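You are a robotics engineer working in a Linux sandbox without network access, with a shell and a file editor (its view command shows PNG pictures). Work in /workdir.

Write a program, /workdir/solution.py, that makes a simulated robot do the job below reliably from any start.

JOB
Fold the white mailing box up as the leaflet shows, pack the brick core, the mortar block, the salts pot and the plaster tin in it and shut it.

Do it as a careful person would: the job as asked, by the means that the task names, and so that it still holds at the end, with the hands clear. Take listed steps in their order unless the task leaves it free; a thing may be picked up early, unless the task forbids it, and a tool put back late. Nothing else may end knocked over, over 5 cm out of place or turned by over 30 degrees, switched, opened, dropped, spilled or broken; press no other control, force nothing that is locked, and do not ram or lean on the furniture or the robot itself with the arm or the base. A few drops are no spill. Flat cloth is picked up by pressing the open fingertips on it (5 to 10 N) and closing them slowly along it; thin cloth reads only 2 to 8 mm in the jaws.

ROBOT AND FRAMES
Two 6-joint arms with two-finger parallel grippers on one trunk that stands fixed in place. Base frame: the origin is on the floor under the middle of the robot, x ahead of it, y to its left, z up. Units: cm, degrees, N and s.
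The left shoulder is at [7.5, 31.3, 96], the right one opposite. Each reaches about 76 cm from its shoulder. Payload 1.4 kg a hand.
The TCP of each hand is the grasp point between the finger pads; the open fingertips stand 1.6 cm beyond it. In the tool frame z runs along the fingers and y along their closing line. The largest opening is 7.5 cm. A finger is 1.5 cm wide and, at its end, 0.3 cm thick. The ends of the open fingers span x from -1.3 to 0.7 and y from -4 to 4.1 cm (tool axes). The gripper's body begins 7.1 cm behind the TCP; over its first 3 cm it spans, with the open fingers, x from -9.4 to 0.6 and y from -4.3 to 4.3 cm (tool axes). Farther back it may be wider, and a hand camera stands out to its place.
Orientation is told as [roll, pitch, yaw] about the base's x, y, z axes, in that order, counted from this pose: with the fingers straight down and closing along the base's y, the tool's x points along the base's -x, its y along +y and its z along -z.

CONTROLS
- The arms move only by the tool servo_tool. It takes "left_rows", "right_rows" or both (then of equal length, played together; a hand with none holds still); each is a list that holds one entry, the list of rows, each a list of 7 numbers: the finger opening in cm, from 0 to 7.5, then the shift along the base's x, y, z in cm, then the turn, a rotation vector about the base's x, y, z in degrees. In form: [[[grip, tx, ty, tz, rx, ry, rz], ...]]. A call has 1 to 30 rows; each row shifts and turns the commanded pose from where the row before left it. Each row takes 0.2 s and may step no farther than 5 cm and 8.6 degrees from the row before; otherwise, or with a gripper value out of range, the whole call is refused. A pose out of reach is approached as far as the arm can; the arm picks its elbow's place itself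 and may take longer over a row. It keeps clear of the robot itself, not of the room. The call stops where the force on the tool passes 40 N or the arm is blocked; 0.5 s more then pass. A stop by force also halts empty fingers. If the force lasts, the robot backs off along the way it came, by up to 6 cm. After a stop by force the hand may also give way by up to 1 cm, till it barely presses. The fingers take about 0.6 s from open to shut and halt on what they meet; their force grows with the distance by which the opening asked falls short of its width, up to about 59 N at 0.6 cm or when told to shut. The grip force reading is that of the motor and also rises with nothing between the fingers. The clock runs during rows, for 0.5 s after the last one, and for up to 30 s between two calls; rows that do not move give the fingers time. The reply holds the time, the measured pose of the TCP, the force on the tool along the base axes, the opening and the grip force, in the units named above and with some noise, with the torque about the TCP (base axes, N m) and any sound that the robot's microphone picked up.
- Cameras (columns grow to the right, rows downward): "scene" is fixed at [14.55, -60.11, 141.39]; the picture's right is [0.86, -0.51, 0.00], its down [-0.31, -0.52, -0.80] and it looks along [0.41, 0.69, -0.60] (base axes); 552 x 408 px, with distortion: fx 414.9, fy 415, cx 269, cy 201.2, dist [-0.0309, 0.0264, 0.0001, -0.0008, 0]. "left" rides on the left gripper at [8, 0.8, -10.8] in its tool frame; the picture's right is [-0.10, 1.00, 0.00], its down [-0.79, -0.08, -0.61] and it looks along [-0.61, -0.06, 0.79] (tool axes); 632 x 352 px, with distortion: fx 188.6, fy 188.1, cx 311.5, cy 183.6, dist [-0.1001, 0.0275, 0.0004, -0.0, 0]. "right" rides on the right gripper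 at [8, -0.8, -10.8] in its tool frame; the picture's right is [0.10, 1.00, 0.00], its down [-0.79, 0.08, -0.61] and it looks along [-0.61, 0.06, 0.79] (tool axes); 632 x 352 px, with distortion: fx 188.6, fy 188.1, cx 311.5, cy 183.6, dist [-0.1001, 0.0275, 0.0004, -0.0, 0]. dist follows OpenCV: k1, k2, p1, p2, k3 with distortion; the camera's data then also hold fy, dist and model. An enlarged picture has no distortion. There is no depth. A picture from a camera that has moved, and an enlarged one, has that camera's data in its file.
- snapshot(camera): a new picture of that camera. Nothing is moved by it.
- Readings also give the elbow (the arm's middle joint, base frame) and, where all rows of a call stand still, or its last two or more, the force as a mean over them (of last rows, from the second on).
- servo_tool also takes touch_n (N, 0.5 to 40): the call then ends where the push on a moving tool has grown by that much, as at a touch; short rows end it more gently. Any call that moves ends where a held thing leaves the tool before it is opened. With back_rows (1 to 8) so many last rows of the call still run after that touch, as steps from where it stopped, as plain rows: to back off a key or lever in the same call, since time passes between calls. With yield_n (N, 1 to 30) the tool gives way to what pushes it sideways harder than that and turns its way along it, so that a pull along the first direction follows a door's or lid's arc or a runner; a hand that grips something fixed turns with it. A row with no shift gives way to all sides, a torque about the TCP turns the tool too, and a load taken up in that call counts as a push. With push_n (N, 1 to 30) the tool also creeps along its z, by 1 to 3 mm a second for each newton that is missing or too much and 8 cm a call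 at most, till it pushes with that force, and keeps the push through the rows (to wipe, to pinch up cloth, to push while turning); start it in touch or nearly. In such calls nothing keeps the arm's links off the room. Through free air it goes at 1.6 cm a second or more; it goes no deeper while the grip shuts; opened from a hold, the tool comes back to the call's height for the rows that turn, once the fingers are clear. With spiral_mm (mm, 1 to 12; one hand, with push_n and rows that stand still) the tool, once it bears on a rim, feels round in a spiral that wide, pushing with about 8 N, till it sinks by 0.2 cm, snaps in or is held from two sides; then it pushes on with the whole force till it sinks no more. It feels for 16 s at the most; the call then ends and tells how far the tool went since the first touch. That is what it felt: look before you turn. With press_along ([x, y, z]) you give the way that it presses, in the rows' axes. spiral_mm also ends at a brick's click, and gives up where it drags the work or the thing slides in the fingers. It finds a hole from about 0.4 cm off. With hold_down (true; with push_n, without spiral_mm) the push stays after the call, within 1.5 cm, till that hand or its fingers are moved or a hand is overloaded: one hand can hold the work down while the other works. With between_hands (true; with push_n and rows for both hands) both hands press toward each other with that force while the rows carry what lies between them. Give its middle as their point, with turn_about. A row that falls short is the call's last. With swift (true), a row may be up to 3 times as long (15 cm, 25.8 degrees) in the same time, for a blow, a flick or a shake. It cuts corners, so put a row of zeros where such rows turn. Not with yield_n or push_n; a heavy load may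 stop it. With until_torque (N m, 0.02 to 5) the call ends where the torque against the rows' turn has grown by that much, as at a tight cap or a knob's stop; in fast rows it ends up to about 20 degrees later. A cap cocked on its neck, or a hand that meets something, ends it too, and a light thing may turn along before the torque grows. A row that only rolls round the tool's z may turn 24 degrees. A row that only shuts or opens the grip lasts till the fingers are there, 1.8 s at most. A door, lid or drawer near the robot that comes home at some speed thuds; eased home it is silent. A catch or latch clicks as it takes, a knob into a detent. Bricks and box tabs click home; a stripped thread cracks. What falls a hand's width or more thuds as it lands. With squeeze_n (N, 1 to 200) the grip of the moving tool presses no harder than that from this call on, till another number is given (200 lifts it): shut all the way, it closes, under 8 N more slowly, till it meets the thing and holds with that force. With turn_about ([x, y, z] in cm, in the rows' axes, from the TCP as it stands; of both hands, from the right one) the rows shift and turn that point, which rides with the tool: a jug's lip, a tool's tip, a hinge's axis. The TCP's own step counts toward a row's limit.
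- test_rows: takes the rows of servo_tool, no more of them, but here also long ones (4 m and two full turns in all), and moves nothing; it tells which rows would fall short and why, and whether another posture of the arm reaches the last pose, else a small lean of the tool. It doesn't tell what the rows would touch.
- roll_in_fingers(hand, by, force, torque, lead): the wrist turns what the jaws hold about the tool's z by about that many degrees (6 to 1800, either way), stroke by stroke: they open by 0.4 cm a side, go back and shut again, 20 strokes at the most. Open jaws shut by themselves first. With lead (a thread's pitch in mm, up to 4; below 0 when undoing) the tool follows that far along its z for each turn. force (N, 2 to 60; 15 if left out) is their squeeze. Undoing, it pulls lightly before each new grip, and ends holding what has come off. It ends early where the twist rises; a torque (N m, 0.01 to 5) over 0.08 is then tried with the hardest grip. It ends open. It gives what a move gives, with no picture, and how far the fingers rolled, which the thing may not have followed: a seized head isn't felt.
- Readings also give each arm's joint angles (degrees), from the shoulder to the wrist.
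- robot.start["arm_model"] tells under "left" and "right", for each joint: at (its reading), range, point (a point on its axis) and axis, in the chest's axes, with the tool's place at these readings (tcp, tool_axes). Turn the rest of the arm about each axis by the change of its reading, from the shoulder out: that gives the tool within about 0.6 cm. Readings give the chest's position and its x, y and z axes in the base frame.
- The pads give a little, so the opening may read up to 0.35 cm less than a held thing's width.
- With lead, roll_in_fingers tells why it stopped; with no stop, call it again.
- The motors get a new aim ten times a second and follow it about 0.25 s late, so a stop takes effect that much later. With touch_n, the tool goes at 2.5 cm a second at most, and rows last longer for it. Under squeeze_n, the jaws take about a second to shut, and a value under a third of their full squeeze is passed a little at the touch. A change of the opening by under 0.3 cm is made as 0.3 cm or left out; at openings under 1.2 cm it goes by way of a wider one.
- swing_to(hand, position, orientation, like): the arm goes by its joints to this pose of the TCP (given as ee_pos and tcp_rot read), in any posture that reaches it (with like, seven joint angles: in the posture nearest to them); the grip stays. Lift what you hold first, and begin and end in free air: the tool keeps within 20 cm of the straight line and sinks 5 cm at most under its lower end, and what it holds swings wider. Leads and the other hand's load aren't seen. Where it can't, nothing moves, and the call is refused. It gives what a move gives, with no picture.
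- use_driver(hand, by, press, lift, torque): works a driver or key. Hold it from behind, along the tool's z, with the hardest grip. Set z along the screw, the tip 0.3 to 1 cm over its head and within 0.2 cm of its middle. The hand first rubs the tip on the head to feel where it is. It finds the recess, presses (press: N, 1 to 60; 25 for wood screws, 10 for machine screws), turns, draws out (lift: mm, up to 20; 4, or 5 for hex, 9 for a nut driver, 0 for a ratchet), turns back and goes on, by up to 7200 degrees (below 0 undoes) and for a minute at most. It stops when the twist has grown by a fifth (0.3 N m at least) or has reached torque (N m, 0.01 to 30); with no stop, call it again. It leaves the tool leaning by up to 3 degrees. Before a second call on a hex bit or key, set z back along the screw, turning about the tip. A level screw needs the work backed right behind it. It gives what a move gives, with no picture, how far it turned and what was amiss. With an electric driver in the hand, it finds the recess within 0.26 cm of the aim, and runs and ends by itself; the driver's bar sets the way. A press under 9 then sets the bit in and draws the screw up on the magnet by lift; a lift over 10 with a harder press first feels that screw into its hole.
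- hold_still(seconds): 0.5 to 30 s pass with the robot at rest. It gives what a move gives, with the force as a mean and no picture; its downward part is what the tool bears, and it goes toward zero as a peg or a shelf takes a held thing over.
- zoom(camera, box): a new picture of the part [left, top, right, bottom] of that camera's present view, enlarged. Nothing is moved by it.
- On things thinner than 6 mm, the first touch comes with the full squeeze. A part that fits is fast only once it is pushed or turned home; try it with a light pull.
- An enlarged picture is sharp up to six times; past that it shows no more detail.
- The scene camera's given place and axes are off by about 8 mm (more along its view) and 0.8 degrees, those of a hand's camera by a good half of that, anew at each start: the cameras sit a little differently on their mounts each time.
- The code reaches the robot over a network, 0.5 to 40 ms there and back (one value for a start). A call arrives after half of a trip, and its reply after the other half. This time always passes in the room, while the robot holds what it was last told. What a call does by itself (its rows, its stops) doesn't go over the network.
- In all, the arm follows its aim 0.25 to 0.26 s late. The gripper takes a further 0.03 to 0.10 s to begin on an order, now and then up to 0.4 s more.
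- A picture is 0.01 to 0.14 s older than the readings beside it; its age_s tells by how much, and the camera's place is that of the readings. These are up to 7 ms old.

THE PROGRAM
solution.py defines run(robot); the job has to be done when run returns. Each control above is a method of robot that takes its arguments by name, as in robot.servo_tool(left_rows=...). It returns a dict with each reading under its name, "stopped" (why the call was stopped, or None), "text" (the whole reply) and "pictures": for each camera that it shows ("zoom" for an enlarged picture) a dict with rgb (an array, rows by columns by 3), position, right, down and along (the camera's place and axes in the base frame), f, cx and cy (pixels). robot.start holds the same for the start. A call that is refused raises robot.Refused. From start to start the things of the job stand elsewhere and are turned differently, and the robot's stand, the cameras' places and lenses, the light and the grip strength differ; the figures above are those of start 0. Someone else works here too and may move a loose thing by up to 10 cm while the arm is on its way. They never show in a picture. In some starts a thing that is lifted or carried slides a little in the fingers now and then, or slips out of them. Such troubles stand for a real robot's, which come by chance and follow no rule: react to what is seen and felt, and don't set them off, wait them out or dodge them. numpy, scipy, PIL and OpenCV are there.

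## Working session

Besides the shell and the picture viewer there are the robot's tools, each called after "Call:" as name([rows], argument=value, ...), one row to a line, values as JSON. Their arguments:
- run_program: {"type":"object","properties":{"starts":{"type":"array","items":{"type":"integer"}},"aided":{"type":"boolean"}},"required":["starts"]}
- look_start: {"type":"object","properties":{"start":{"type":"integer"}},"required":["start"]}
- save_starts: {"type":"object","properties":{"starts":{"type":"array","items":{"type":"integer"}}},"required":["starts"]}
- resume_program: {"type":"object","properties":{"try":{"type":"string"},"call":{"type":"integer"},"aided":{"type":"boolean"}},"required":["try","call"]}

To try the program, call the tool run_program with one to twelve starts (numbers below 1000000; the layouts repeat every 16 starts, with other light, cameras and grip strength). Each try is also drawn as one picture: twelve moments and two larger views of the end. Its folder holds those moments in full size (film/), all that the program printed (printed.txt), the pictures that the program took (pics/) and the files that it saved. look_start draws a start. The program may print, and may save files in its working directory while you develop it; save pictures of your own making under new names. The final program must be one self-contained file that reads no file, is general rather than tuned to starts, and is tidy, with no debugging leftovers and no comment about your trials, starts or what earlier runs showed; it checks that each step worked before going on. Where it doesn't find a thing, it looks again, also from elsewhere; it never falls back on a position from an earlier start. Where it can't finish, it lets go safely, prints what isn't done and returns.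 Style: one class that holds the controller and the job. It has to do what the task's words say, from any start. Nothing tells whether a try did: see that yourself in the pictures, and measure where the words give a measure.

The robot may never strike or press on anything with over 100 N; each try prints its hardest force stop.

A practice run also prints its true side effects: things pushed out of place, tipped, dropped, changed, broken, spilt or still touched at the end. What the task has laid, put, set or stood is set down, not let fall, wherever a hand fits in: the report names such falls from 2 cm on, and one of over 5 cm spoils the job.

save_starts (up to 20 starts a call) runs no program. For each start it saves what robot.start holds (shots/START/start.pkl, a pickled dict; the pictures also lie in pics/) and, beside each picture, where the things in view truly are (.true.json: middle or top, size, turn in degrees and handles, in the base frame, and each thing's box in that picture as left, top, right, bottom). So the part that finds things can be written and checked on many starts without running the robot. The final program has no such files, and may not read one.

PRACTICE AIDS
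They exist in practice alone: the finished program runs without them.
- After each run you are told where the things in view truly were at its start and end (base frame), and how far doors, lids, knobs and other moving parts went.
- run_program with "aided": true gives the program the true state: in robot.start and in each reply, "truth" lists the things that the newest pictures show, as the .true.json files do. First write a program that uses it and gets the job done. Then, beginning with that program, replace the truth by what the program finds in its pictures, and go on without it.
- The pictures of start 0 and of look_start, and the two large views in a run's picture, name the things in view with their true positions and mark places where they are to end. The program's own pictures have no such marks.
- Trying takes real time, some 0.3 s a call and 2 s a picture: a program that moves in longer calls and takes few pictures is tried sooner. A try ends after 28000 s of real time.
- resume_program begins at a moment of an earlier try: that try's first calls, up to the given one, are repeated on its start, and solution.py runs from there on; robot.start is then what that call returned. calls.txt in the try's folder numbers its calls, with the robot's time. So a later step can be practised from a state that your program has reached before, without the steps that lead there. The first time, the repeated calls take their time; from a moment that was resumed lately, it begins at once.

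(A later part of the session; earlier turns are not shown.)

```bash
cd /workdir; for s in 8 24 40; do echo $s; grep -v shot runs/009_start$s/log.txt | sed 's/want.*is//; s/g [0-9.]* //' | cut -c1-130; done
```

```text
8
 l 4.3  0.68 2.50 0.27 dR 1 1 -0 Fz 18.4  >> box [0.  0.  0.1] -4.0 0 
 r 4.3  11.58 -8.11 8.21 dR -0 0 -0 Fz -0.3  >> box [0.  0.  0.1] -4.0 0 
y dir [-1. -0. -0.]
gam5 N3 push r 5.5  15.91 -5.15 3.79 dR 5 -2 -0 Fz 0.3   arm can: row 3 (row 3: the arm would meet the other arm; short by 2.0 cm 
   lift r 6.3  16.29 -5.02 3.91 dR 5 -2 -0 Fz 0.5   arm can: row 1 (row 1: the arm would meet the other arm; short by 1.2 cm and 2
   hold r 8.8  16.29 -5.00 3.91 dR 5 -2 -0 Fz 0.5  >> box [0.  0.  0.1] -4.0 0 
   off r 9.5  16.30 -5.00 3.91 dR 5 -2 -0 Fz 0.7   arm can: row 1 (row 1: the arm would meet the other arm; short by 2.1 cm and 4.
gam5 N7 push r 11.6  9.20 -6.06 0.54 dR 2 9 -2 Fz 1.2  >> box [0.  0.  0.1] -4.0 0 
   lift r 12.9  8.87 -6.14 2.23 dR 1 9 -2 Fz -2.3  >> box [0.  0.  0.1] -4.0 0 
   hold r 15.4  8.87 -6.13 2.23 dR 1 9 -2 Fz -0.7  >> box [0.  0.  0.1] -4.0 0 
   off r 16.5  16.02 -4.61 4.30 dR 5 -2 -0 Fz 0.7  >> box [0.  0.  0.1] -4.0 0 
  !! IK right [15.2 -4.   4. ] [ 28.  84.  14.  92.   6. -59.] -9.7
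  !! IK right [15.2 -4.   3.3] [ 28.  85.  14.  92.   6. -59.] -9.2
  !! IK right [15.2 -4.   2.6] [ 28.  86.  14.  91.   6. -59.] -8.8
  !! IK right [15.2 -4.   2. ] [ 28.  87.  14.  90.   7. -59.] -8.4
  !! IK right [14.9 -4.   2. ] [ 28.  87.  14.  91.   7. -58.] -6.3
  !! IK right [14.6 -4.   2. ] [ 28.  87.  14.  93.   8. -58.] -4.6
  !! IK right [14.3 -4.   2. ] [ 29.  87.  14.  94.   9. -58.] -6.0
  !! IK right [14. -4.  2.] [ 29.  87.  15.  95.   9. -57.] -7.4
gam12 N3 push r 18.9  11.23 -5.45 1.31 dR 3 4 -2 Fz 0.7  >> box [0.  0.  0.1] -4.0 0 
  !! IK right [14.  -4.   2.2] [ 29.  86.  14.  94.   8. -57.] -6.2
  !! IK right [13.8 -4.   3. ] [ 29.  83.  18.  93.   8. -57.] -5.4
  !! IK right [13.7 -4.   3.8] [ 29.  81.  20.  93.   8. -57.] -5.1
   lift r 20.0  11.70 -5.33 2.82 dR 3 3 -2 Fz -2.2  >> box [0.  0.  0.1] -4.0 0 
   hold r 22.5  11.70 -5.33 2.82 dR 3 3 -2 Fz -2.5  >> box [0.  0.  0.1] -4.0 0 
  !! IK right [13.7 -4.   3.8] [ 29.  81.  20.  89.   6. -58.] -1.1
  !! IK right [15.9 -4.   4. ] [ 27.  84.  14.  92.   6. -59.] -14.5
   off r 23.2  12.67 -5.26 2.78 dR 4 1 -1 Fz -1.0   arm can: row 1 (row 1: the arm would meet the other arm; short by 0.6 cm and 1
  !! IK right [15.2 -4.   4. ] [ 28.  84.  14.  92.   6. -59.] -9.7
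  !! IK right [15.2 -4.   3.3] [ 28.  85.  14.  92.   6. -59.] -9.2
  !! IK right [15.2 -4.   2.6] [ 28.  86.  14.  91.   6. -59.] -8.8
  !! IK right [15.2 -4.   2. ] [ 28.  87.  14.  90.   7. -59.] -8.4
  !! IK right [14.9 -4.   2. ] [ 28.  87.  14.  92.   8. -58.] -6.3
  !! IK right [14.6 -4.   2. ] [ 29.  87.  15.  95.   9. -57.] -7.1
  !! IK right [14.3 -4.   2. ] [ 29.  87.  15.  98.  10. -57.] -9.7
  !! IK right [14. -4.  2.] [ 30.  88.  15. 100.  12. -56.] -12.3
gam12 N7 push r 23.9  12.66 -5.20 2.79 dR 4 1 -1 Fz -0.8   arm can: row 1 (row 1: the arm would meet the other arm; short by 0.4 c
  !! IK right [14.  -4.   2.2] [ 30.  87.  15.  99.  11. -56.] -11.2
  !! IK right [13.8 -4.   3. ] [ 30.  84.  18.  98.  11. -56.] -10.3
  !! IK right [13.7 -4.   3.8] [ 30.  82.  21.  98.  10. -56.] -10.0
   lift r 25.2  13.76 -5.04 5.05 dR 4 -2 -1 Fz -2.0  >> box [0.  0.  0.1] -4.0 0 
   hold r 27.7  13.78 -5.02 5.06 dR 4 -2 -1 Fz -2.7  >> box [0.  0.  0.1] -4.0 0 
  !! IK right [13.7 -4.   3.8] [ 29.  81.  20.  94.   8. -57.] -5.6
  !! IK right [13.7 -4.   3.8] [ 29.  81.  20.  89.   6. -58.] -1.1
  !! IK right [15.9 -4.   4. ] [ 27.  84.  14.  92.   6. -59.] -14.5
   off r 28.9  19.36 -5.15 5.13 dR 8 -13 1 Fz 0.3  >> box [0.  0.  0.1] -4.0 0 
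  !! IK right [15.7 -4.   4.1] [ 27.  84.  14.  96.   8. -60.] -24.1
  !! IK right [15.5 -4.   4.2] [ 26.  85.  14.  99.  10. -61.] -33.6
  !! IK right [15.5 -4.   3.5] [ 26.  86.  14.  98.  10. -61.] -33.2
  !! IK right [15.5 -4.   2.9] [ 26.  87.  14.  97.  10. -61.] -32.8
  !! IK right [15.5 -4.   2.2] [ 26.  88.  14.  96.  10. -61.] -32.5
  !! IK right [15.2 -4.   2.2] [ 27.  88.  14.  97.  11. -61.] -30.4
  !! IK right [14.9 -4.   2.2] [ 27.  88.  14.  99.  11. -60.] -28.3
  !! IK right [14.6 -4.   2.2] [ 27.  88.  14. 100.  12. -60.] -26.2
  !! IK right [14.3 -4.   2.2] [ 28.  88.  15. 101.  13. -60.] -24.1
gam20 N3 push r 31.3  14.31 -6.45 3.73 dR 6 -8 -1 Fz 0.4  >> box [0.  0.  0.1] -4.0 0 
  !! IK right [14.3 -4.   2.4] [ 27.  87.  14. 100.  12. -60.] -24.2
  !! IK right [14.1 -4.   3.2] [ 28.  86.  14. 101.  12. -60.] -23.6
  !! IK right [14. -4.  4.] [ 28.  85.  14. 103.  12. -60.] -23.1
   lift r 32.5  14.39 -6.47 4.69 dR 6 -8 -1 Fz -2.9  >> box [0.  0.  0.1] -4.0 0 
   hold r 35.0  14.52 -6.39 4.91 dR 6 -9 -1 Fz -0.8  >> box [0.  0.  0.1] -4.0 0 
  !! IK right [14. -4.  4.] [ 27.  85.  14.  98.  10. -60.] -23.1
  !! IK right [16.2 -4.   4.2] [ 26.  85.  14.  99.  10. -61.] -38.5
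   off r 35.9  16.92 -6.43 4.83 dR 8 -13 0 Fz -0.9  >> box [0.  0.  0.1] -4.0 0 
  !! IK right [15.5 -4.   4.2] [ 26.  85.  14.  99.  10. -61.] -33.6
  !! IK right [15.5 -4.   3.5] [ 26.  86.  14.  98.  10. -61.] -33.2
  !! IK right [15.5 -4.   2.9] [ 26.  87.  14.  97.  10. -61.] -32.8
  !! IK right [15.5 -4.   2.2] [ 26.  88.  14.  96.  10. -61.] -32.5
  !! IK right [15.2 -4.   2.2] [ 27.  88.  14.  98.  11. -61.] -30.4
  !! IK right [14.9 -4.   2.2] [ 27.  88.  15. 101.  13. -60.] -28.3
  !! IK right [14.6 -4.   2.2] [ 28.  88.  15. 104.  14. -59.] -26.2
  !! IK right [14.3 -4.   2.2] [ 28.  89.  15. 106.  15. -59.] -24.1
gam20 N7 push r 38.1  11.44 -6.81 4.15 dR 4 -2 -2 Fz 0.0  >> box [0.  0.  0.1] -4.0 0 
  !! IK right [14.3 -4.   2.4] [ 28.  88.  15. 105.  14. -59.] -24.2
  !! IK right [14.1 -4.   3.2] [ 28.  87.  15. 106.  14. -59.] -23.6
  !! IK right [14. -4.  4.] [ 28.  86.  15. 107.  14. -59.] -23.1
   lift r 39.4  11.64 -6.77 5.20 dR 4 -2 -2 Fz -2.0  >> box [0.  0.  0.1] -4.0 0 
   hold r 41.9  11.66 -6.75 5.24 dR 4 -2 -2 Fz -2.7  >> box [0.  0.  0.1] -4.0 0 
  !! IK right [14. -4.  4.] [ 28.  85.  14. 103.  12. -59.] -23.1
  !! IK right [14. -4.  4.] [ 27.  85.  14.  98.  10. -60.] -23.1
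  !! IK right [16.2 -4.   4.2] [ 26.  85.  14.  99.  10. -61.] -38.5
   off r 43.0  17.09 -6.60 4.97 dR 8 -13 0 Fz -0.7  >> box [0.  0.  0.1] -4.0 0 
24
 l 4.3  0.59 2.48 0.26 dR 1 0 -0 Fz 19.4  >> box [0.  0.  0.1] -4.0 0 
 r 4.3  11.65 -7.97 8.26 dR -0 0 -0 Fz 0.6  >> box [0.  0.  0.1] -4.0 0 
y dir [-1.  0. -0.]
gam5 N3 push r 6.9  15.44 -4.15 -0.14 dR -0 0 0 Fz 0.5  >> box [0.  0.  0.1] -4.0 0 
   lift r 8.0  13.95 -4.56 0.89 dR -1 3 0 Fz -0.5  >> box [0.  0.  0.1] -4.0 0 
   hold r 10.5  13.15 -4.68 0.83 dR -1 5 0 Fz -1.4  >> box [0.  0.  0.1] -4.0 0 
   off r 11.4  17.48 -3.74 2.68 dR 0 -0 0 Fz 1.5  >> box [0.  0.  0.1] -4.0 0 
gam5 N7 push r 13.6  15.24 -4.44 -0.16 dR -0 1 -0 Fz 3.2  >> box [0.  0.  0.1] -4.0 0 
   lift r 14.8  14.70 -4.68 0.79 dR -1 2 -0 Fz -4.7  >> box [-0.4  0.2  0.1] -6.0 0 rs=8
   hold r 17.3  14.65 -4.70 0.80 dR -1 2 -0 Fz -2.5  >> box [-0.4  0.2  0.1] -6.0 0 rs=9
   off r 18.4  17.45 -3.59 2.64 dR 0 -1 0 Fz 1.1  >> box [-0.5  0.2  0.1] -6.0 0 
gam15 N3 push r 20.7  15.44 -3.98 0.26 dR -0 0 0 Fz 3.4  >> box [0.  0.  0.1] -6.0 0 
   lift r 22.0  15.49 -3.95 0.96 dR -0 -0 -0 Fz -2.5  >> box [0.  0.  0.1] -6.0 0 rs=7
   hold r 24.5  15.49 -3.94 1.00 dR -0 -0 -0 Fz -3.0  >> box [0.  0.  0.1] -6.0 0 rs=7
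   off r 25.4  17.54 -3.36 2.79 dR 0 -1 0 Fz 1.3  >> box [0.  0.  0.1] -6.0 0 
gam15 N7 push r 27.5  15.23 -3.97 0.31 dR 0 1 -0 Fz 1.5  >> box [0.  0.  0.1] -6.0 0 
   lift r 28.7  15.01 -4.11 0.99 dR 0 1 -0 Fz -2.9  >> box [-0.2  0.1  0.1] -7.0 0 rs=7
   hold r 31.2  14.97 -4.13 0.99 dR -0 1 -0 Fz -2.8  >> box [-0.2  0.1  0.1] -7.0 0 rs=7
   off r 32.4  17.35 -3.52 2.69 dR 0 -1 0 Fz 1.5  >> box [-0.2  0.1  0.1] -7.0 0 
  !! IK right [15.7 -4.9  4.1] [ 18.  85.  14.  97.  31. -75.] -8.7
  !! IK right [15.7 -4.9  3.4] [ 18.  86.  14.  96.  31. -75.] -8.0
  !! IK right [15.7 -4.9  2.8] [ 18.  87.  14.  95.  31. -75.] -7.2
  !! IK right [15.7 -4.9  2.1] [ 18.  87.  14.  94.  31. -75.] -6.5
  !! IK right [15.4 -4.9  2.1] [ 18.  88.  14.  95.  31. -74.] -7.4
  !! IK right [15.1 -4.9  2.1] [ 19.  84.  23.  92.  32. -74.] -4.4
  !! IK right [14.8 -4.9  2.1] [ 19.  81.  29.  91.  32. -73.] -2.6
  !! IK right [14.5 -4.9  2.1] [ 19.  79.  34.  90.  32. -73.] -1.8
gam25 N3 push r 34.8  16.09 -3.60 0.99 dR 1 -2 -0 Fz 3.9  >> box [0.  0.  0.1] -7.0 0 
  !! IK right [14.5 -4.9  2.3] [ 19.  78.  33.  89.  32. -73.] -0.7
  !! IK right [14.3 -4.9  3.1] [ 19.  76.  34.  89.  33. -73.] -1.1
  !! IK right [14.2 -4.9  3.9] [ 19.  75.  35.  90.  33. -73.] -1.7
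   lift r 35.9  15.56 -3.88 1.10 dR 0 -1 -1 Fz -2.6  >> box [0.  0.  0.1] -7.0 0 rs=5
   hold r 38.4  15.55 -3.88 1.09 dR 0 -1 -1 Fz -2.5  >> box [0.  0.  0.1] -7.0 0 rs=5
  !! IK right [16.4 -4.9  4.1] [ 18.  85.  14.  97.  31. -75.] -9.7
   off r 39.3  16.16 -3.99 2.17 dR 0 -1 -0 Fz 1.0  >> box [0.  0.  0.1] -7.0 0 rs=1
  !! IK right [15.7 -4.9  4.1] [ 18.  85.  14.  97.  31. -75.] -8.7
  !! IK right [15.7 -4.9  3.4] [ 18.  86.  14.  96.  31. -75.] -8.0
  !! IK right [15.7 -4.9  2.8] [ 18.  87.  14.  95.  31. -75.] -7.2
  !! IK right [15.7 -4.9  2.1] [ 18.  87.  14.  94.  31. -75.] -6.5
  !! IK right [15.4 -4.9  2.1] [ 19.  88.  14.  97.  31. -74.] -8.7
  !! IK right [15.1 -4.9  2.1] [ 19.  84.  23.  95.  32. -73.] -6.9
  !! IK right [14.8 -4.9  2.1] [ 20.  81.  30.  94.  33. -73.] -6.4
  !! IK right [14.5 -4.9  2.1] [ 20.  79.  34.  95.  34. -72.] -6.9
gam25 N7 push r 41.4  at the shoulder); short by 1.5 cm and 4.0 degrees) >> box [-0.3  0.2  0.1] -9.0 0 
  !! IK right [14.5 -4.9  2.3] [ 20.  78.  34.  94.  34. -72.] -5.8
  !! IK right [14.3 -4.9  3.1] [ 20.  77.  35.  94.  34. -72.] -6.3
  !! IK right [14.2 -4.9  3.9] [ 20.  75.  36.  95.  34. -72.] -6.8
   lift r 42.7  12.69 -4.58 1.56 dR -2 5 -1 Fz -0.9  >> box [-0.3  0.2  0.1] -9.0 0 
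   hold r 45.2  12.49 -4.63 1.66 dR -2 6 -1 Fz -0.4  >> box [-0.3  0.2  0.1] -9.0 0 
  !! IK right [14.2 -4.9  3.9] [ 19.  75.  35.  90.  33. -73.] -2.2
  !! IK right [16.4 -4.9  4.1] [ 18.  85.  14.  97.  31. -75.] -9.7
   off r 46.4  17.96 -4.00 1.93 dR 2 -5 -0 Fz 1.4  >> box [-0.3  0.2  0.1] -9.0 0 
40
 l 4.2  0.56 2.44 0.28 dR 1 0 -1 Fz 19.0  >> box [0.  0.  0.1] -4.0 0 
 r 4.2  11.71 -8.06 8.19 dR -0 -0 -0 Fz 0.5  >> box [0.  0.  0.1] -4.0 0 
y dir [-1.  0. -0.]
gam5 N3 push r 6.9  15.08 -4.39 0.14 dR -1 2 0 Fz 4.9  >> box [0.  0.  0.1] -4.0 0 
   lift r 8.2  13.29 -4.48 0.73 dR -2 4 -0 Fz -1.8  >> box [0.  0.  0.1] -4.0 0 
   hold r 10.8  13.27 -4.48 0.72 dR -2 5 -0 Fz -1.9  >> box [0.  0.  0.1] -4.0 0 
   off r 11.7  17.49 -3.65 2.62 dR 1 -1 -0 Fz 1.1  >> box [0.  0.  0.1] -4.0 0 
gam5 N7 push r 13.8  15.06 -4.41 -0.13 dR -0 2 -0 Fz 2.1  >> box [-0.1  0.1  0.1] -5.0 0 
   lift r 15.4  14.71 -4.59 0.83 dR -1 2 -0 Fz -4.2  >> box [-0.4  0.2  0.1] -6.0 0 rs=9
   hold r 17.9  14.64 -4.63 0.85 dR -1 2 -0 Fz -2.4  >> box [-0.5  0.2  0.1] -6.0 0 rs=9
   off r 19.1  17.58 -3.64 2.64 dR 0 -1 0 Fz 2.6  >> box [-0.5  0.2  0.1] -6.0 0 
gam15 N3 push r 21.5  15.32 -4.17 0.25 dR -1 1 -0 Fz 5.6  >> box [0.  0.  0.1] -6.0 0 
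   lift r 22.8  15.48 -4.14 0.90 dR -0 0 -0 Fz -3.5  >> box [0.  0.  0.1] -6.0 0 rs=6
   hold r 25.4  15.47 -4.14 0.91 dR -0 0 -0 Fz -3.4  >> box [0.  0.  0.1] -6.0 0 rs=6
   off r 26.5  17.44 -3.56 2.49 dR -0 -0 0 Fz 0.6  >> box [0.  0.  0.1] -6.0 0 
gam15 N7 push r 28.6  15.08 -4.04 0.25 dR -0 2 0 Fz 5.1  >> box [0.  0.  0.1] -7.0 0 
   lift r 30.1  15.02 -4.10 0.98 dR -0 1 -0 Fz -2.9  >> box [-0.2  0.1  0.1] -7.0 0 rs=7
   hold r 32.7  14.98 -4.11 0.98 dR -0 1 -0 Fz -2.6  >> box [-0.2  0.1  0.1] -7.0 0 rs=7
   off r 33.8  17.63 -3.37 2.84 dR 0 -1 0 Fz 1.4  >> box [-0.2  0.1  0.1] -7.0 0 
  !! IK right [15.7 -4.9  4.1] [ 18.  85.  14.  97.  31. -75.] -8.7
  !! IK right [15.7 -4.9  3.4] [ 18.  86.  14.  96.  31. -75.] -8.0
  !! IK right [15.7 -4.9  2.8] [ 18.  87.  14.  94.  30. -75.] -7.2
  !! IK right [15.7 -4.9  2.1] [ 18.  88.  14.  93.  30. -75.] -6.5
  !! IK right [15.4 -4.9  2.1] [ 19.  88.  15.  95.  31. -74.] -7.3
  !! IK right [15.1 -4.9  2.1] [ 19.  84.  23.  93.  31. -74.] -5.0
  !! IK right [14.8 -4.9  2.1] [ 19.  82.  30.  92.  32. -73.] -3.9
  !! IK right [14.5 -4.9  2.1] [ 20.  80.  34.  92.  33. -73.] -3.7
gam25 N3 push r 36.2  16.26 -3.57 1.01 dR 1 -3 -0 Fz 7.8  >> box [0.  0.  0.1] -7.0 0 
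  !! IK right [14.5 -4.9  2.2] [ 20.  79.  34.  90.  32. -73.] -2.2
  !! IK right [14.5 -4.9  2.3] [ 19.  78.  33.  89.  32. -73.] -0.7
  !! IK right [14.3 -4.9  3.1] [ 19.  76.  34.  89.  33. -73.] -1.1
  !! IK right [14.2 -4.9  3.9] [ 19.  75.  35.  90.  33. -73.] -1.7
   lift r 37.5  15.55 -3.91 0.90 dR 0 -1 -1 Fz -2.8  >> box [0.  0.  0.1] -7.0 0 rs=4
   hold r 40.0  15.59 -3.90 0.95 dR 0 -1 -1 Fz -3.1  >> box [0.  0.  0.1] -7.0 0 rs=4
  !! IK right [16.4 -4.9  4.1] [ 18.  85.  14.  97.  31. -75.] -9.7
   off r 41.0  16.26 -4.08 2.25 dR 0 -1 -0 Fz 1.7  >> box [0.  0.  0.1] -7.0 0 rs=1
  !! IK right [15.7 -4.9  4.1] [ 18.  85.  14.  97.  31. -75.] -8.7
  !! IK right [15.7 -4.9  3.4] [ 18.  86.  14.  96.  31. -75.] -8.0
  !! IK right [15.7 -4.9  2.8] [ 18.  87.  14.  94.  30. -75.] -7.2
  !! IK right [15.7 -4.9  2.1] [ 18.  88.  14.  93.  30. -75.] -6.5
  !! IK right [15.4 -4.9  2.1] [ 19.  88.  15.  97.  31. -74.] -8.6
  !! IK right [15.1 -4.9  2.1] [ 19.  85.  24.  96.  32. -73.] -7.5
  !! IK right [14.8 -4.9  2.1] [ 20.  82.  30.  96.  33. -73.] -7.7
  !! IK right [14.5 -4.9  2.1] [ 21.  80.  35.  97.  34. -72.] -8.8
gam25 N7 push r 42.9  at the shoulder); short by 2.0 cm and 5.0 degrees) >> box [0.  0.  0.1] -7.0 0 rs=1
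  !! IK right [14.5 -4.9  2.2] [ 20.  79.  34.  95.  34. -72.] -7.3
  !! IK right [14.5 -4.9  2.3] [ 20.  78.  34.  94.  34. -72.] -5.8
  !! IK right [14.3 -4.9  3.1] [ 20.  77.  35.  94.  34. -72.] -6.3
  !! IK right [14.2 -4.9  3.9] [ 20.  75.  36.  95.  34. -72.] -6.8
   lift r 44.5  15.72 -4.03 0.75 dR 0 -1 -0 Fz -2.4  >> box [0.  0.  0.1] -7.0 0 rs=2
   hold r 47.0  15.71 -4.03 0.75 dR 0 -1 -0 Fz -2.8  >> box [0.  0.  0.1] -7.0 0 rs=2
  !! IK right [14.2 -4.9  3.9] [ 19.  75.  35.  90.  33. -73.] -2.2
  !! IK right [16.4 -4.9  4.1] [ 18.  85.  14.  97.  31. -75.] -9.7
   off r 48.1  20.21 -3.83 1.00 dR 3 -9 -0 Fz -0.2  >> box [0.  0.  0.1] -7.0 0 rs=1
```

```bash
cd /workdir && ls && cat kin.py && cat exp.py
```

```text
exp.py
kin.py
mont.py
pics
runs
shots
solution.py
start0
vis.py
import numpy as np, pickle, os, builtins
def print(*a):
    with open('log.txt','a') as f: builtins.print(*a,file=f)
def variant():
    return int(os.getcwd().split('start')[-1].split('_')[0])//16
if 'runs' not in os.getcwd(): print=builtins.print
from scipy.spatial.transform import Rotation as Rot
R0=np.diag([-1.,1,-1])
def rv(v): return Rot.from_rotvec(np.radians(v)).as_matrix()
def rpy2R(r): return Rot.from_euler('xyz',r,degrees=True).as_matrix()@R0
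def R2rpy(R): return Rot.from_matrix(R@R0).as_euler('xyz',degrees=True)
def logR(R): return np.degrees(Rot.from_matrix(R).as_rotvec())
def unit(v): v=np.asarray(v,float); return v/np.linalg.norm(v)
BASE={'left':np.array([6.,30,96]),'right':np.array([6.,-30,96])}
L1,L2,L3,L4,OFF=26.4,25.23,7.37,16.65,4.4
QLO=np.array([-148,-88,2,-88,-88,-118.]);QHI=np.array([148,118,175,88,88,118.])
def fk(h,q,full=False):
    a=np.radians(q); r=np.array([np.cos(a[0]),np.sin(a[0]),0]); t=np.array([-r[1],r[0],0]); Z=np.array([0,0,1.])
    S=BASE[h]+2*r; E=S+L1*(np.sin(a[1])*r+np.cos(a[1])*Z); e=np.radians(103.77)-a[1]-a[2]
    W=E+L2*(np.cos(e)*r+np.sin(e)*Z); f=np.pi-a[1]-a[2]-a[3]
    d=np.sin(f)*r-np.cos(f)*Z; n=np.cos(f)*r+np.sin(f)*Z; C=W+L3*d
    z=np.cos(a[4])*d+np.sin(a[4])*t; y0=np.cross(z,-n)
    x=np.cos(a[5])*-n+np.sin(a[5])*y0
    R=np.column_stack([x,np.cross(z,x),z]); p=C+L4*z+OFF*x
    return (p,R,[S,E,W,C],[Z,t,t,t,n,z]) if full else (p,R)
def ik(h,p,R):
    x,z=R[:,0],R[:,2]; C=np.asarray(p)-L4*z-OFF*x-BASE[h]
    a0=np.arctan2(C[1],C[0]); r=np.array([np.cos(a0),np.sin(a0),0]); t=np.array([-r[1],r[0],0]); Z=np.array([0,0,1.])
    f=np.arctan2(z@r,-z[2]); b=np.arcsin(np.clip(z@t,-1,1))
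    n=np.cos(f)*r+np.sin(f)*Z; roll=np.arctan2(x@np.cross(z,-n),x@-n)
    wr=C@r-2-L3*np.sin(f); wz=C[2]+L3*np.cos(f); D=np.hypot(wr,wz)
    over=D-(L1+L2); D=min(D,L1+L2-1e-6)
    a1=np.arctan2(wr,wz)-np.arccos(np.clip((L1*L1+D*D-L2*L2)/(2*L1*D),-1,1))
    e=np.arctan2(wz-L1*np.cos(a1),wr-L1*np.sin(a1)); a2=np.radians(103.77)-a1-e
    q=np.degrees([a0,a1,a2,np.pi-f-a1-a2,b,roll])
    return q,min(np.min(q-QLO),np.min(QHI-q),-over*8)
def tool(z,x):
    z=unit(z); x=unit(np.array(x,float)-np.dot(x,z)*z); return np.column_stack([x,np.cross(z,x),z])
def tr(r):
    T=r.get('truth') or []
    if isinstance(T,dict): T=T['things']
    return {t['name'].replace('white mailing box ',''):t for t in T}
TIP=np.array([0,0,1.6])
class Dev:
    def __init__(s,robot):
        s.r=robot; s.last=robot.start; s.log=[]; s.n=0
        s.cmd={h:(np.array(s.last[h+'_ee_pos'],float),rpy2R(s.last[h+'_tcp_rot'])) for h in('left','right')}
        s.grip={h:min(7.5,s.last[h+'_finger_gap']) for h in('left','right')}
        s.sc=robot.start['pictures'].get('scene') or robot.snapshot(camera='scene')['pictures']['scene']
    def setbox(s,c,yaw): s.Rb=rv([0,0,yaw]); s.O=np.array([c[0],c[1],74.0])
    def W(s,p): return s.O+s.Rb@np.array(p,float)
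    def B(s,p): return s.Rb.T@(np.array(p,float)-s.O)
    def pos(s,h): return np.array(s.last[h+'_ee_pos'])
    def rot(s,h): return rpy2R(s.last[h+'_tcp_rot'])
    def tip(s,h): return s.B(s.pos(h)+s.rot(h)@TIP)
    def path(s,h,pts,R=None,g=None,step=3,ang=7,n=None,quiet=False,**k):
        "pts: fingertip points in the box frame; R in the box frame"
        rows=[]
        for i,p in enumerate(pts):
            p0,Ra=s.cmd[h]; Ri=R[i] if isinstance(R,list) else R
            Rn=Ra if Ri is None else s.Rb@Ri
            t0=p0+Ra@TIP; t1=t0 if p is None else s.W(p); w=logR(Rn@Ra.T)
            m=max(n,int(np.ceil(np.linalg.norm(w)/8.4))) if n else int(max(1,np.ceil(np.linalg.norm(t1-t0)/step),np.ceil(np.linalg.norm(w)/ang)))
            gi=g[i] if isinstance(g,list) else g
            if gi is not None: s.grip[h]=gi
            for j in range(1,m+1):
                Rj=rv(w*j/m)@Ra; pj=t0+(t1-t0)*j/m-Rj@TIP
                q,mg=ik(h,pj,Rj)
                if mg<0: print('  !! IK',h,np.round(s.B(pj),1),np.round(q),round(mg,1))
                rows.append([s.grip[h],*(pj-s.cmd[h][0]),*(w/m)]); s.cmd[h]=(pj,Rj)
        for i in range(0,len(rows),30):
            s.last=s.r.servo_tool(**{h+'_rows':[rows[i:i+30]]},**k)
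            s.log.append((h,dict(s.cmd),{a:b for a,b in s.last.items() if a not in('pictures','truth')}))
        if not quiet: s.show(h)
    def show(s,h):
        L=s.last; f=lambda v,n=2:' '.join(f'{a:.{n}f}' for a in v)
        print(h[0],L['clock'],'cmd',f(s.B(s.cmd[h][0]+s.cmd[h][1]@TIP)),'| tip',f(s.tip(h)),'| dR',f(logR(s.rot(h)@s.cmd[h][1].T),1),'| F',f(s.Rb.T@L[h+'_wrist_force'],1),'| g',L[h+'_finger_gap'],L['stopped'] or '',*[l[-90:] for l in L['text'].split('\n') if 'reach' in l or 'sound' in l or 'heard' in l],s.ang(L))
    def go(s,h,p=None,R=None,g=None,**k): s.path(h,[p],R,g,**k)
    def ang(s,r):
        T=tr(r); b=T.get('white mailing box')
        o=' '.join(''.join(w[0] for w in k.split())+f"={t['now']:.0f}" for k,t in T.items() if 'now' in t and abs(t['now'])>0.6)
        if b: o=f"box {np.round(s.B(b['centre']),1)} {b['yaw']} {b['tilt']} "+o
        return '>> '+o
    def shot(s,X,w=70,cam='scene'):
        from PIL import Image
        if cam=='scene':
            p=s.sc; d=s.W(X)-p['position']; z=d@p['along']; c=np.array([p['cx']+p['f']*(d@p['right'])/z,p['cy']+p['f']*(d@p['down'])/z])
            r=s.r.zoom(camera='scene',box=[int(max(0,c[0]-w)),int(max(0,c[1]-w*.74)),int(min(552,c[0]+w)),int(min(408,c[1]+w*.74))]); im=r['pictures']['zoom']['rgb']
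        else: r=s.r.snapshot(camera=cam); im=r['pictures'][cam]['rgb']
        Image.fromarray(im).save(f's{s.n:02d}.png'); print('  shot',s.n,s.ang(r)); s.n+=1
    def save(s): pickle.dump(s.log,open('log.pkl','wb'))
def jac(h,q,tip=np.zeros(3)):
    p,R,(S,E,W,C),ax=fk(h,q,True); p=p+R@tip
    ax=[ax[0],ax[1],ax[2],ax[3],ax[4],ax[5]]
    J=np.zeros((6,6))
    for j,(o,a) in enumerate(zip([BASE[h],S,E,W,C,C],ax)):
        J[:3,j]=np.cross(a,p-o)/100; J[3:,j]=a
    return J
KJ=np.array([80,80,80,10,10,10.])
class Dev2(Dev):
    def __init__(s,robot):
        super().__init__(robot)
        s.st={h:dict(p=s.cmd[h][0].copy(),R=s.cmd[h][1].copy(),g=s.grip[h],F=np.zeros(3),at=np.array([0,0,0.])) for h in('left','right')}
    def pt(s,at,g): return np.array([at[0],at[1]*g/2,1.6+at[2]])
    def plan(s,h,ways):
        rows=[]; c=s.st[h]
        for w in ways:
            at=np.array(w.get('at',c['at']),float); g1=w.get('g',c['g']); g0=c['g']
            Ra=c['R']; t0=c['p']+Ra@s.pt(at,g0); F0=c['F']
            R1=s.Rb@w['R'] if 'R' in w else Ra
            t1=s.W(w['p']) if 'p' in w else t0
            F1=s.Rb@np.array(w['F'],float) if 'F' in w else F0
            rot=logR(R1@Ra.T)
            m=int(max(w.get('n',1),np.ceil(np.linalg.norm(t1-t0)/w.get('step',3)),np.ceil(np.linalg.norm(rot)/6),np.ceil(np.linalg.norm(F1-F0)/4)))
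            for j in range(1,m+1):
                a=j/m; R=rv(rot*a)@Ra; g=g0+(g1-g0)*a; F=F0+(F1-F0)*a; p=t0+(t1-t0)*a-R@s.pt(at,g)
                q,mg=ik(h,p,R); qc=q+np.degrees(jac(h,q,s.pt(at,g))[:3].T@F/KJ); pc,Rc=fk(h,qc)
                mg=min(mg,np.min(qc-QLO),np.min(QHI-qc),qc[2]-14)
                if mg<0: print('  !! IK',h,np.round(s.B(p),1),np.round(qc),round(mg,1))
                d=pc-s.cmd[h][0]; r=logR(Rc@s.cmd[h][1].T); k=int(np.ceil(max(np.linalg.norm(d)/4.9,np.linalg.norm(r)/8.5,1e-3)))
                rows+=[[float(np.clip(w.get('gc',g),0,7.5)),*(d/k),*(r/k)]]*k; s.cmd[h]=(pc,Rc)
            c.update(p=p,R=R,g=g1,F=F1,at=at); s.grip[h]=rows[-1][0]
        return rows
    def mv(s,left=None,right=None,tag='',**k):
        R={h:s.plan(h,w if isinstance(w,list) else [w]) for h,w in(('left',left),('right',right)) if w is not None}
        n=max(map(len,R.values()))
        for h in R: R[h]+=[[s.grip[h],0,0,0,0,0,0]]*(n-len(R[h]))
        for i in range(0,n,30):
            s.last=s.r.servo_tool(**{h+'_rows':[R[h][i:i+30]] for h in R},**k)
            s.log.append((list(R),dict(s.cmd),{a:b for a,b in s.last.items() if a not in('pictures','truth')}))
        for h in R: s.show(h,tag)
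    def show(s,h,tag=''):
        L=s.last; f=lambda v,n=1:' '.join(f'{a:.{n}f}' for a in v); c=s.st[h]
        t=s.B(s.pos(h)+s.rot(h)@s.pt(c['at'],L[h+'_finger_gap'])); want=s.B(c['p']+c['R']@s.pt(c['at'],c['g']))
        print(tag,h[0],L['clock'],'want',f(want),'is',f(t,2),'dR',f(s.Rb.T@logR(s.rot(h)@c['R'].T),0),'Fz',L[h+'_wrist_force'][2],'g',L[h+'_finger_gap'],L['stopped'] or '',*[l[-90:] for l in L['text'].split('\n') if 'reach' in l or 'sound' in l or 'heard' in l or 'click' in l],s.ang(L))
    def rebox(s):
        b=tr(s.last).get('white mailing box')
        if b: s.setbox(b['centre'],b['yaw'])
def run(robot):
    V=variant()
    D=Dev2(robot); D.rebox()
    RL=tool([0,-.5,-1],[-1,0,0])
    D.mv(left=[dict(p=[-1,6,10],R=RL,g=0),dict(p=[1,2,2]),dict(p=[1,2,.3],step=1),dict(F=[0,0,-18])],right=dict(p=[12,-8,8],R=tool([0,.3,-1],[0,-1,0]),g=4,at=[0,-1,0]))
    D.shot([5,0,0],110)
    lat=[0.0,0.45,0.45][V]
    print('y dir',tool([0,lat,-1],[0,-1,0])[:,1])
    for gam in ((5,12,20),(5,15,25),(5,15,25))[V]:
        for N in (3,7):
            D.rebox(); g=np.radians(gam); z=unit([0,lat,-1])*np.cos(g)+np.array([-np.sin(g),0,0])
            yv=np.array([np.cos(g),0,0])+unit([0,lat,-1])*np.sin(g); R=np.column_stack([np.cross(yv,z),yv,z]); side=1
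            if R[1,0]>0: R=R@np.diag([-1,-1,1]); side=-1
            gap=7.5 if gam<10 else 4
            dn=[1.5,1.5,3.5][V]
            D.mv(right=[dict(p=[16.8,-4,2],R=R,g=gap,at=[0,side,0],F=[0,0,0]),dict(p=[16.8,-4,0],F=[0,0,-dn],n=3),dict(p=[15.6,-4,0],F=[-N-dn,0,-dn],n=4)],tag=f'gam{gam} N{N} push')
            if N==7: D.shot([15,-4,0],35)
            D.mv(right=[dict(p=[15.6,-4,.2],F=[-N,0,0]),dict(p=[15.3,-4,1.8],F=[-N,0,1],n=2)],tag='   lift')
            D.last=robot.hold_still(seconds=2); D.show('right','   hold')
            D.mv(right=[dict(F=[0,0,0]),dict(p=[17.5,-4,2])],tag='   off')
    D.save()
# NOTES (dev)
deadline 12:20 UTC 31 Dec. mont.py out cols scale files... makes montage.
```

View /workdir/start0/pics/000_scene.png

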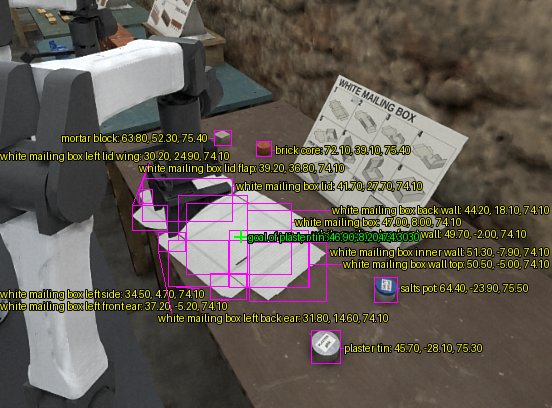

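```bash
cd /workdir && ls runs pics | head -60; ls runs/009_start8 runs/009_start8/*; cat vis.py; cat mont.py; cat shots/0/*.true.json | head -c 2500
```

```text
pics:

runs:
002_start8
003_start8
004_start8
005_start8
006_start24
006_start40
006_start8
007_start24
007_start40
007_start8
008_start24
008_start40
008_start8
009_start24
009_start40
009_start8
runs/009_start8/calls.txt
runs/009_start8/film.png
runs/009_start8/log.pkl
runs/009_start8/log.txt
runs/009_start8/printed.txt
runs/009_start8/s00.png
runs/009_start8/s01.png
runs/009_start8/s02.png
runs/009_start8/s03.png
runs/009_start8/solution.py

runs/009_start8:
calls.txt
film
film.png
log.pkl
log.txt
pics
printed.txt
s00.png
s01.png
s02.png
s03.png
solution.py

runs/009_start8/film:
00_0s.png
01_6s.png
02_6s.png
03_12s.png
04_19s.png
05_19s.png
06_24s.png
07_24s.png
08_31s.png
09_38s.png
10_38s.png
11_43s.png

runs/009_start8/pics:
000_left.json
000_left.png
000_right.json
000_right.png
000_scene.json
000_scene.png
002_zoom.json
002_zoom.png
010_zoom.json
010_zoom.png
021_zoom.json
021_zoom.png
032_zoom.json
032_zoom.png
import numpy as np, cv2, pickle, json
def project(p,X):
    d=np.asarray(X,float)-p['position']; z=d@np.asarray(p['along']); x=d@np.asarray(p['right'])/z; y=d@np.asarray(p['down'])/z
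    if 'dist' in p:
        k1,k2,p1,p2,k3=p['dist']; r2=x*x+y*y; s=1+k1*r2+k2*r2*r2+k3*r2**3
        x,y=x*s+2*p1*x*y+p2*(r2+2*x*x), y*s+p1*(r2+2*y*y)+2*p2*x*y
    uv=np.stack([p['cx']+p['f']*x,p['cy']+p.get('fy',p['f'])*y],-1)
    uv[z<=0]=-1e4
    return uv
def top(p,x0,x1,y0,y1,s,z=74.0):
    xs=np.arange(x1,x0,-1/s); ys=np.arange(y1,y0,-1/s)
    X=np.stack([xs[:,None]+0*ys[None],0*xs[:,None]+ys[None],np.full((len(xs),len(ys)),z)],-1)
    uv=project(p,X).astype(np.float32)
    return cv2.remap(p['rgb'],uv[...,0],uv[...,1],cv2.INTER_LINEAR)
def truth(s):
    T={}
    for c in ['scene','left','right']:
        for t in json.load(open(f'/workdir/shots/{s}/pics/000_{c}.true.json'))['things']: T[t['name']]=t
    return T
def start(s): return pickle.load(open(f'/workdir/shots/{s}/start.pkl','rb'))
def loadpic(f):
    from PIL import Image
    p=json.load(open(f+'.json'))
    for k in('position','right','down','along','dist'):
        if k in p: p[k]=np.array(p[k],float)
    p['rgb']=np.array(Image.open(f+'.png').convert('RGB')); return p
def plane(p,O,ea,eb,a0,a1,b0,b1,s,grid=2,gam=1):
    A=np.arange(a0,a1,1/s);B=np.arange(b0,b1,1/s)
    X=O+A[None,:,None]*ea+B[:,None,None]*eb
    uv=project(p,X).astype(np.float32)
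    im=cv2.remap(p['rgb'],uv[...,0],uv[...,1],cv2.INTER_LINEAR)
    im=(255*(im/255.)**gam).astype(np.uint8)
    if grid:
      for a in range(int(a0),int(a1)):
        if a%grid==0: cv2.line(im,(int((a-a0)*s),0),(int((a-a0)*s),4000),(0,255,0) if a else (255,0,0),1); cv2.putText(im,str(a),(int((a-a0)*s),12),0,.4,(255,255,0))
      for b in range(int(b0),int(b1)):
        if b%grid==0: cv2.line(im,(0,int((b-b0)*s)),(4000,int((b-b0)*s)),(0,255,0) if b else (255,0,0),1); cv2.putText(im,str(b),(0,int((b-b0)*s)),0,.4,(255,255,0))
    return im
import sys,numpy as np
from PIL import Image, ImageDraw
def mont(files,out,cols=3,scale=1.0,label=True):
    ims=[Image.open(f).convert('RGB') for f in files]
    ims=[i.resize((int(i.width*scale),int(i.height*scale)),Image.LANCZOS) for i in ims]
    W=max(i.width for i in ims);H=max(i.height for i in ims)
    rows=(len(ims)+cols-1)//cols
    m=Image.new('RGB',(W*min(cols,len(ims)),H*rows))
    for j,i in enumerate(ims):
        if label: ImageDraw.Draw(i).text((2,2),files[j].split('/')[-1],fill=(255,255,0))
        m.paste(i,(j%cols*W,j//cols*H))
    m.save(out)
if __name__=='__main__':
    mont(sys.argv[4:],sys.argv[1],int(sys.argv[2]),float(sys.argv[3]))cat: 'shots/0/*.true.json': No such file or directory
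```

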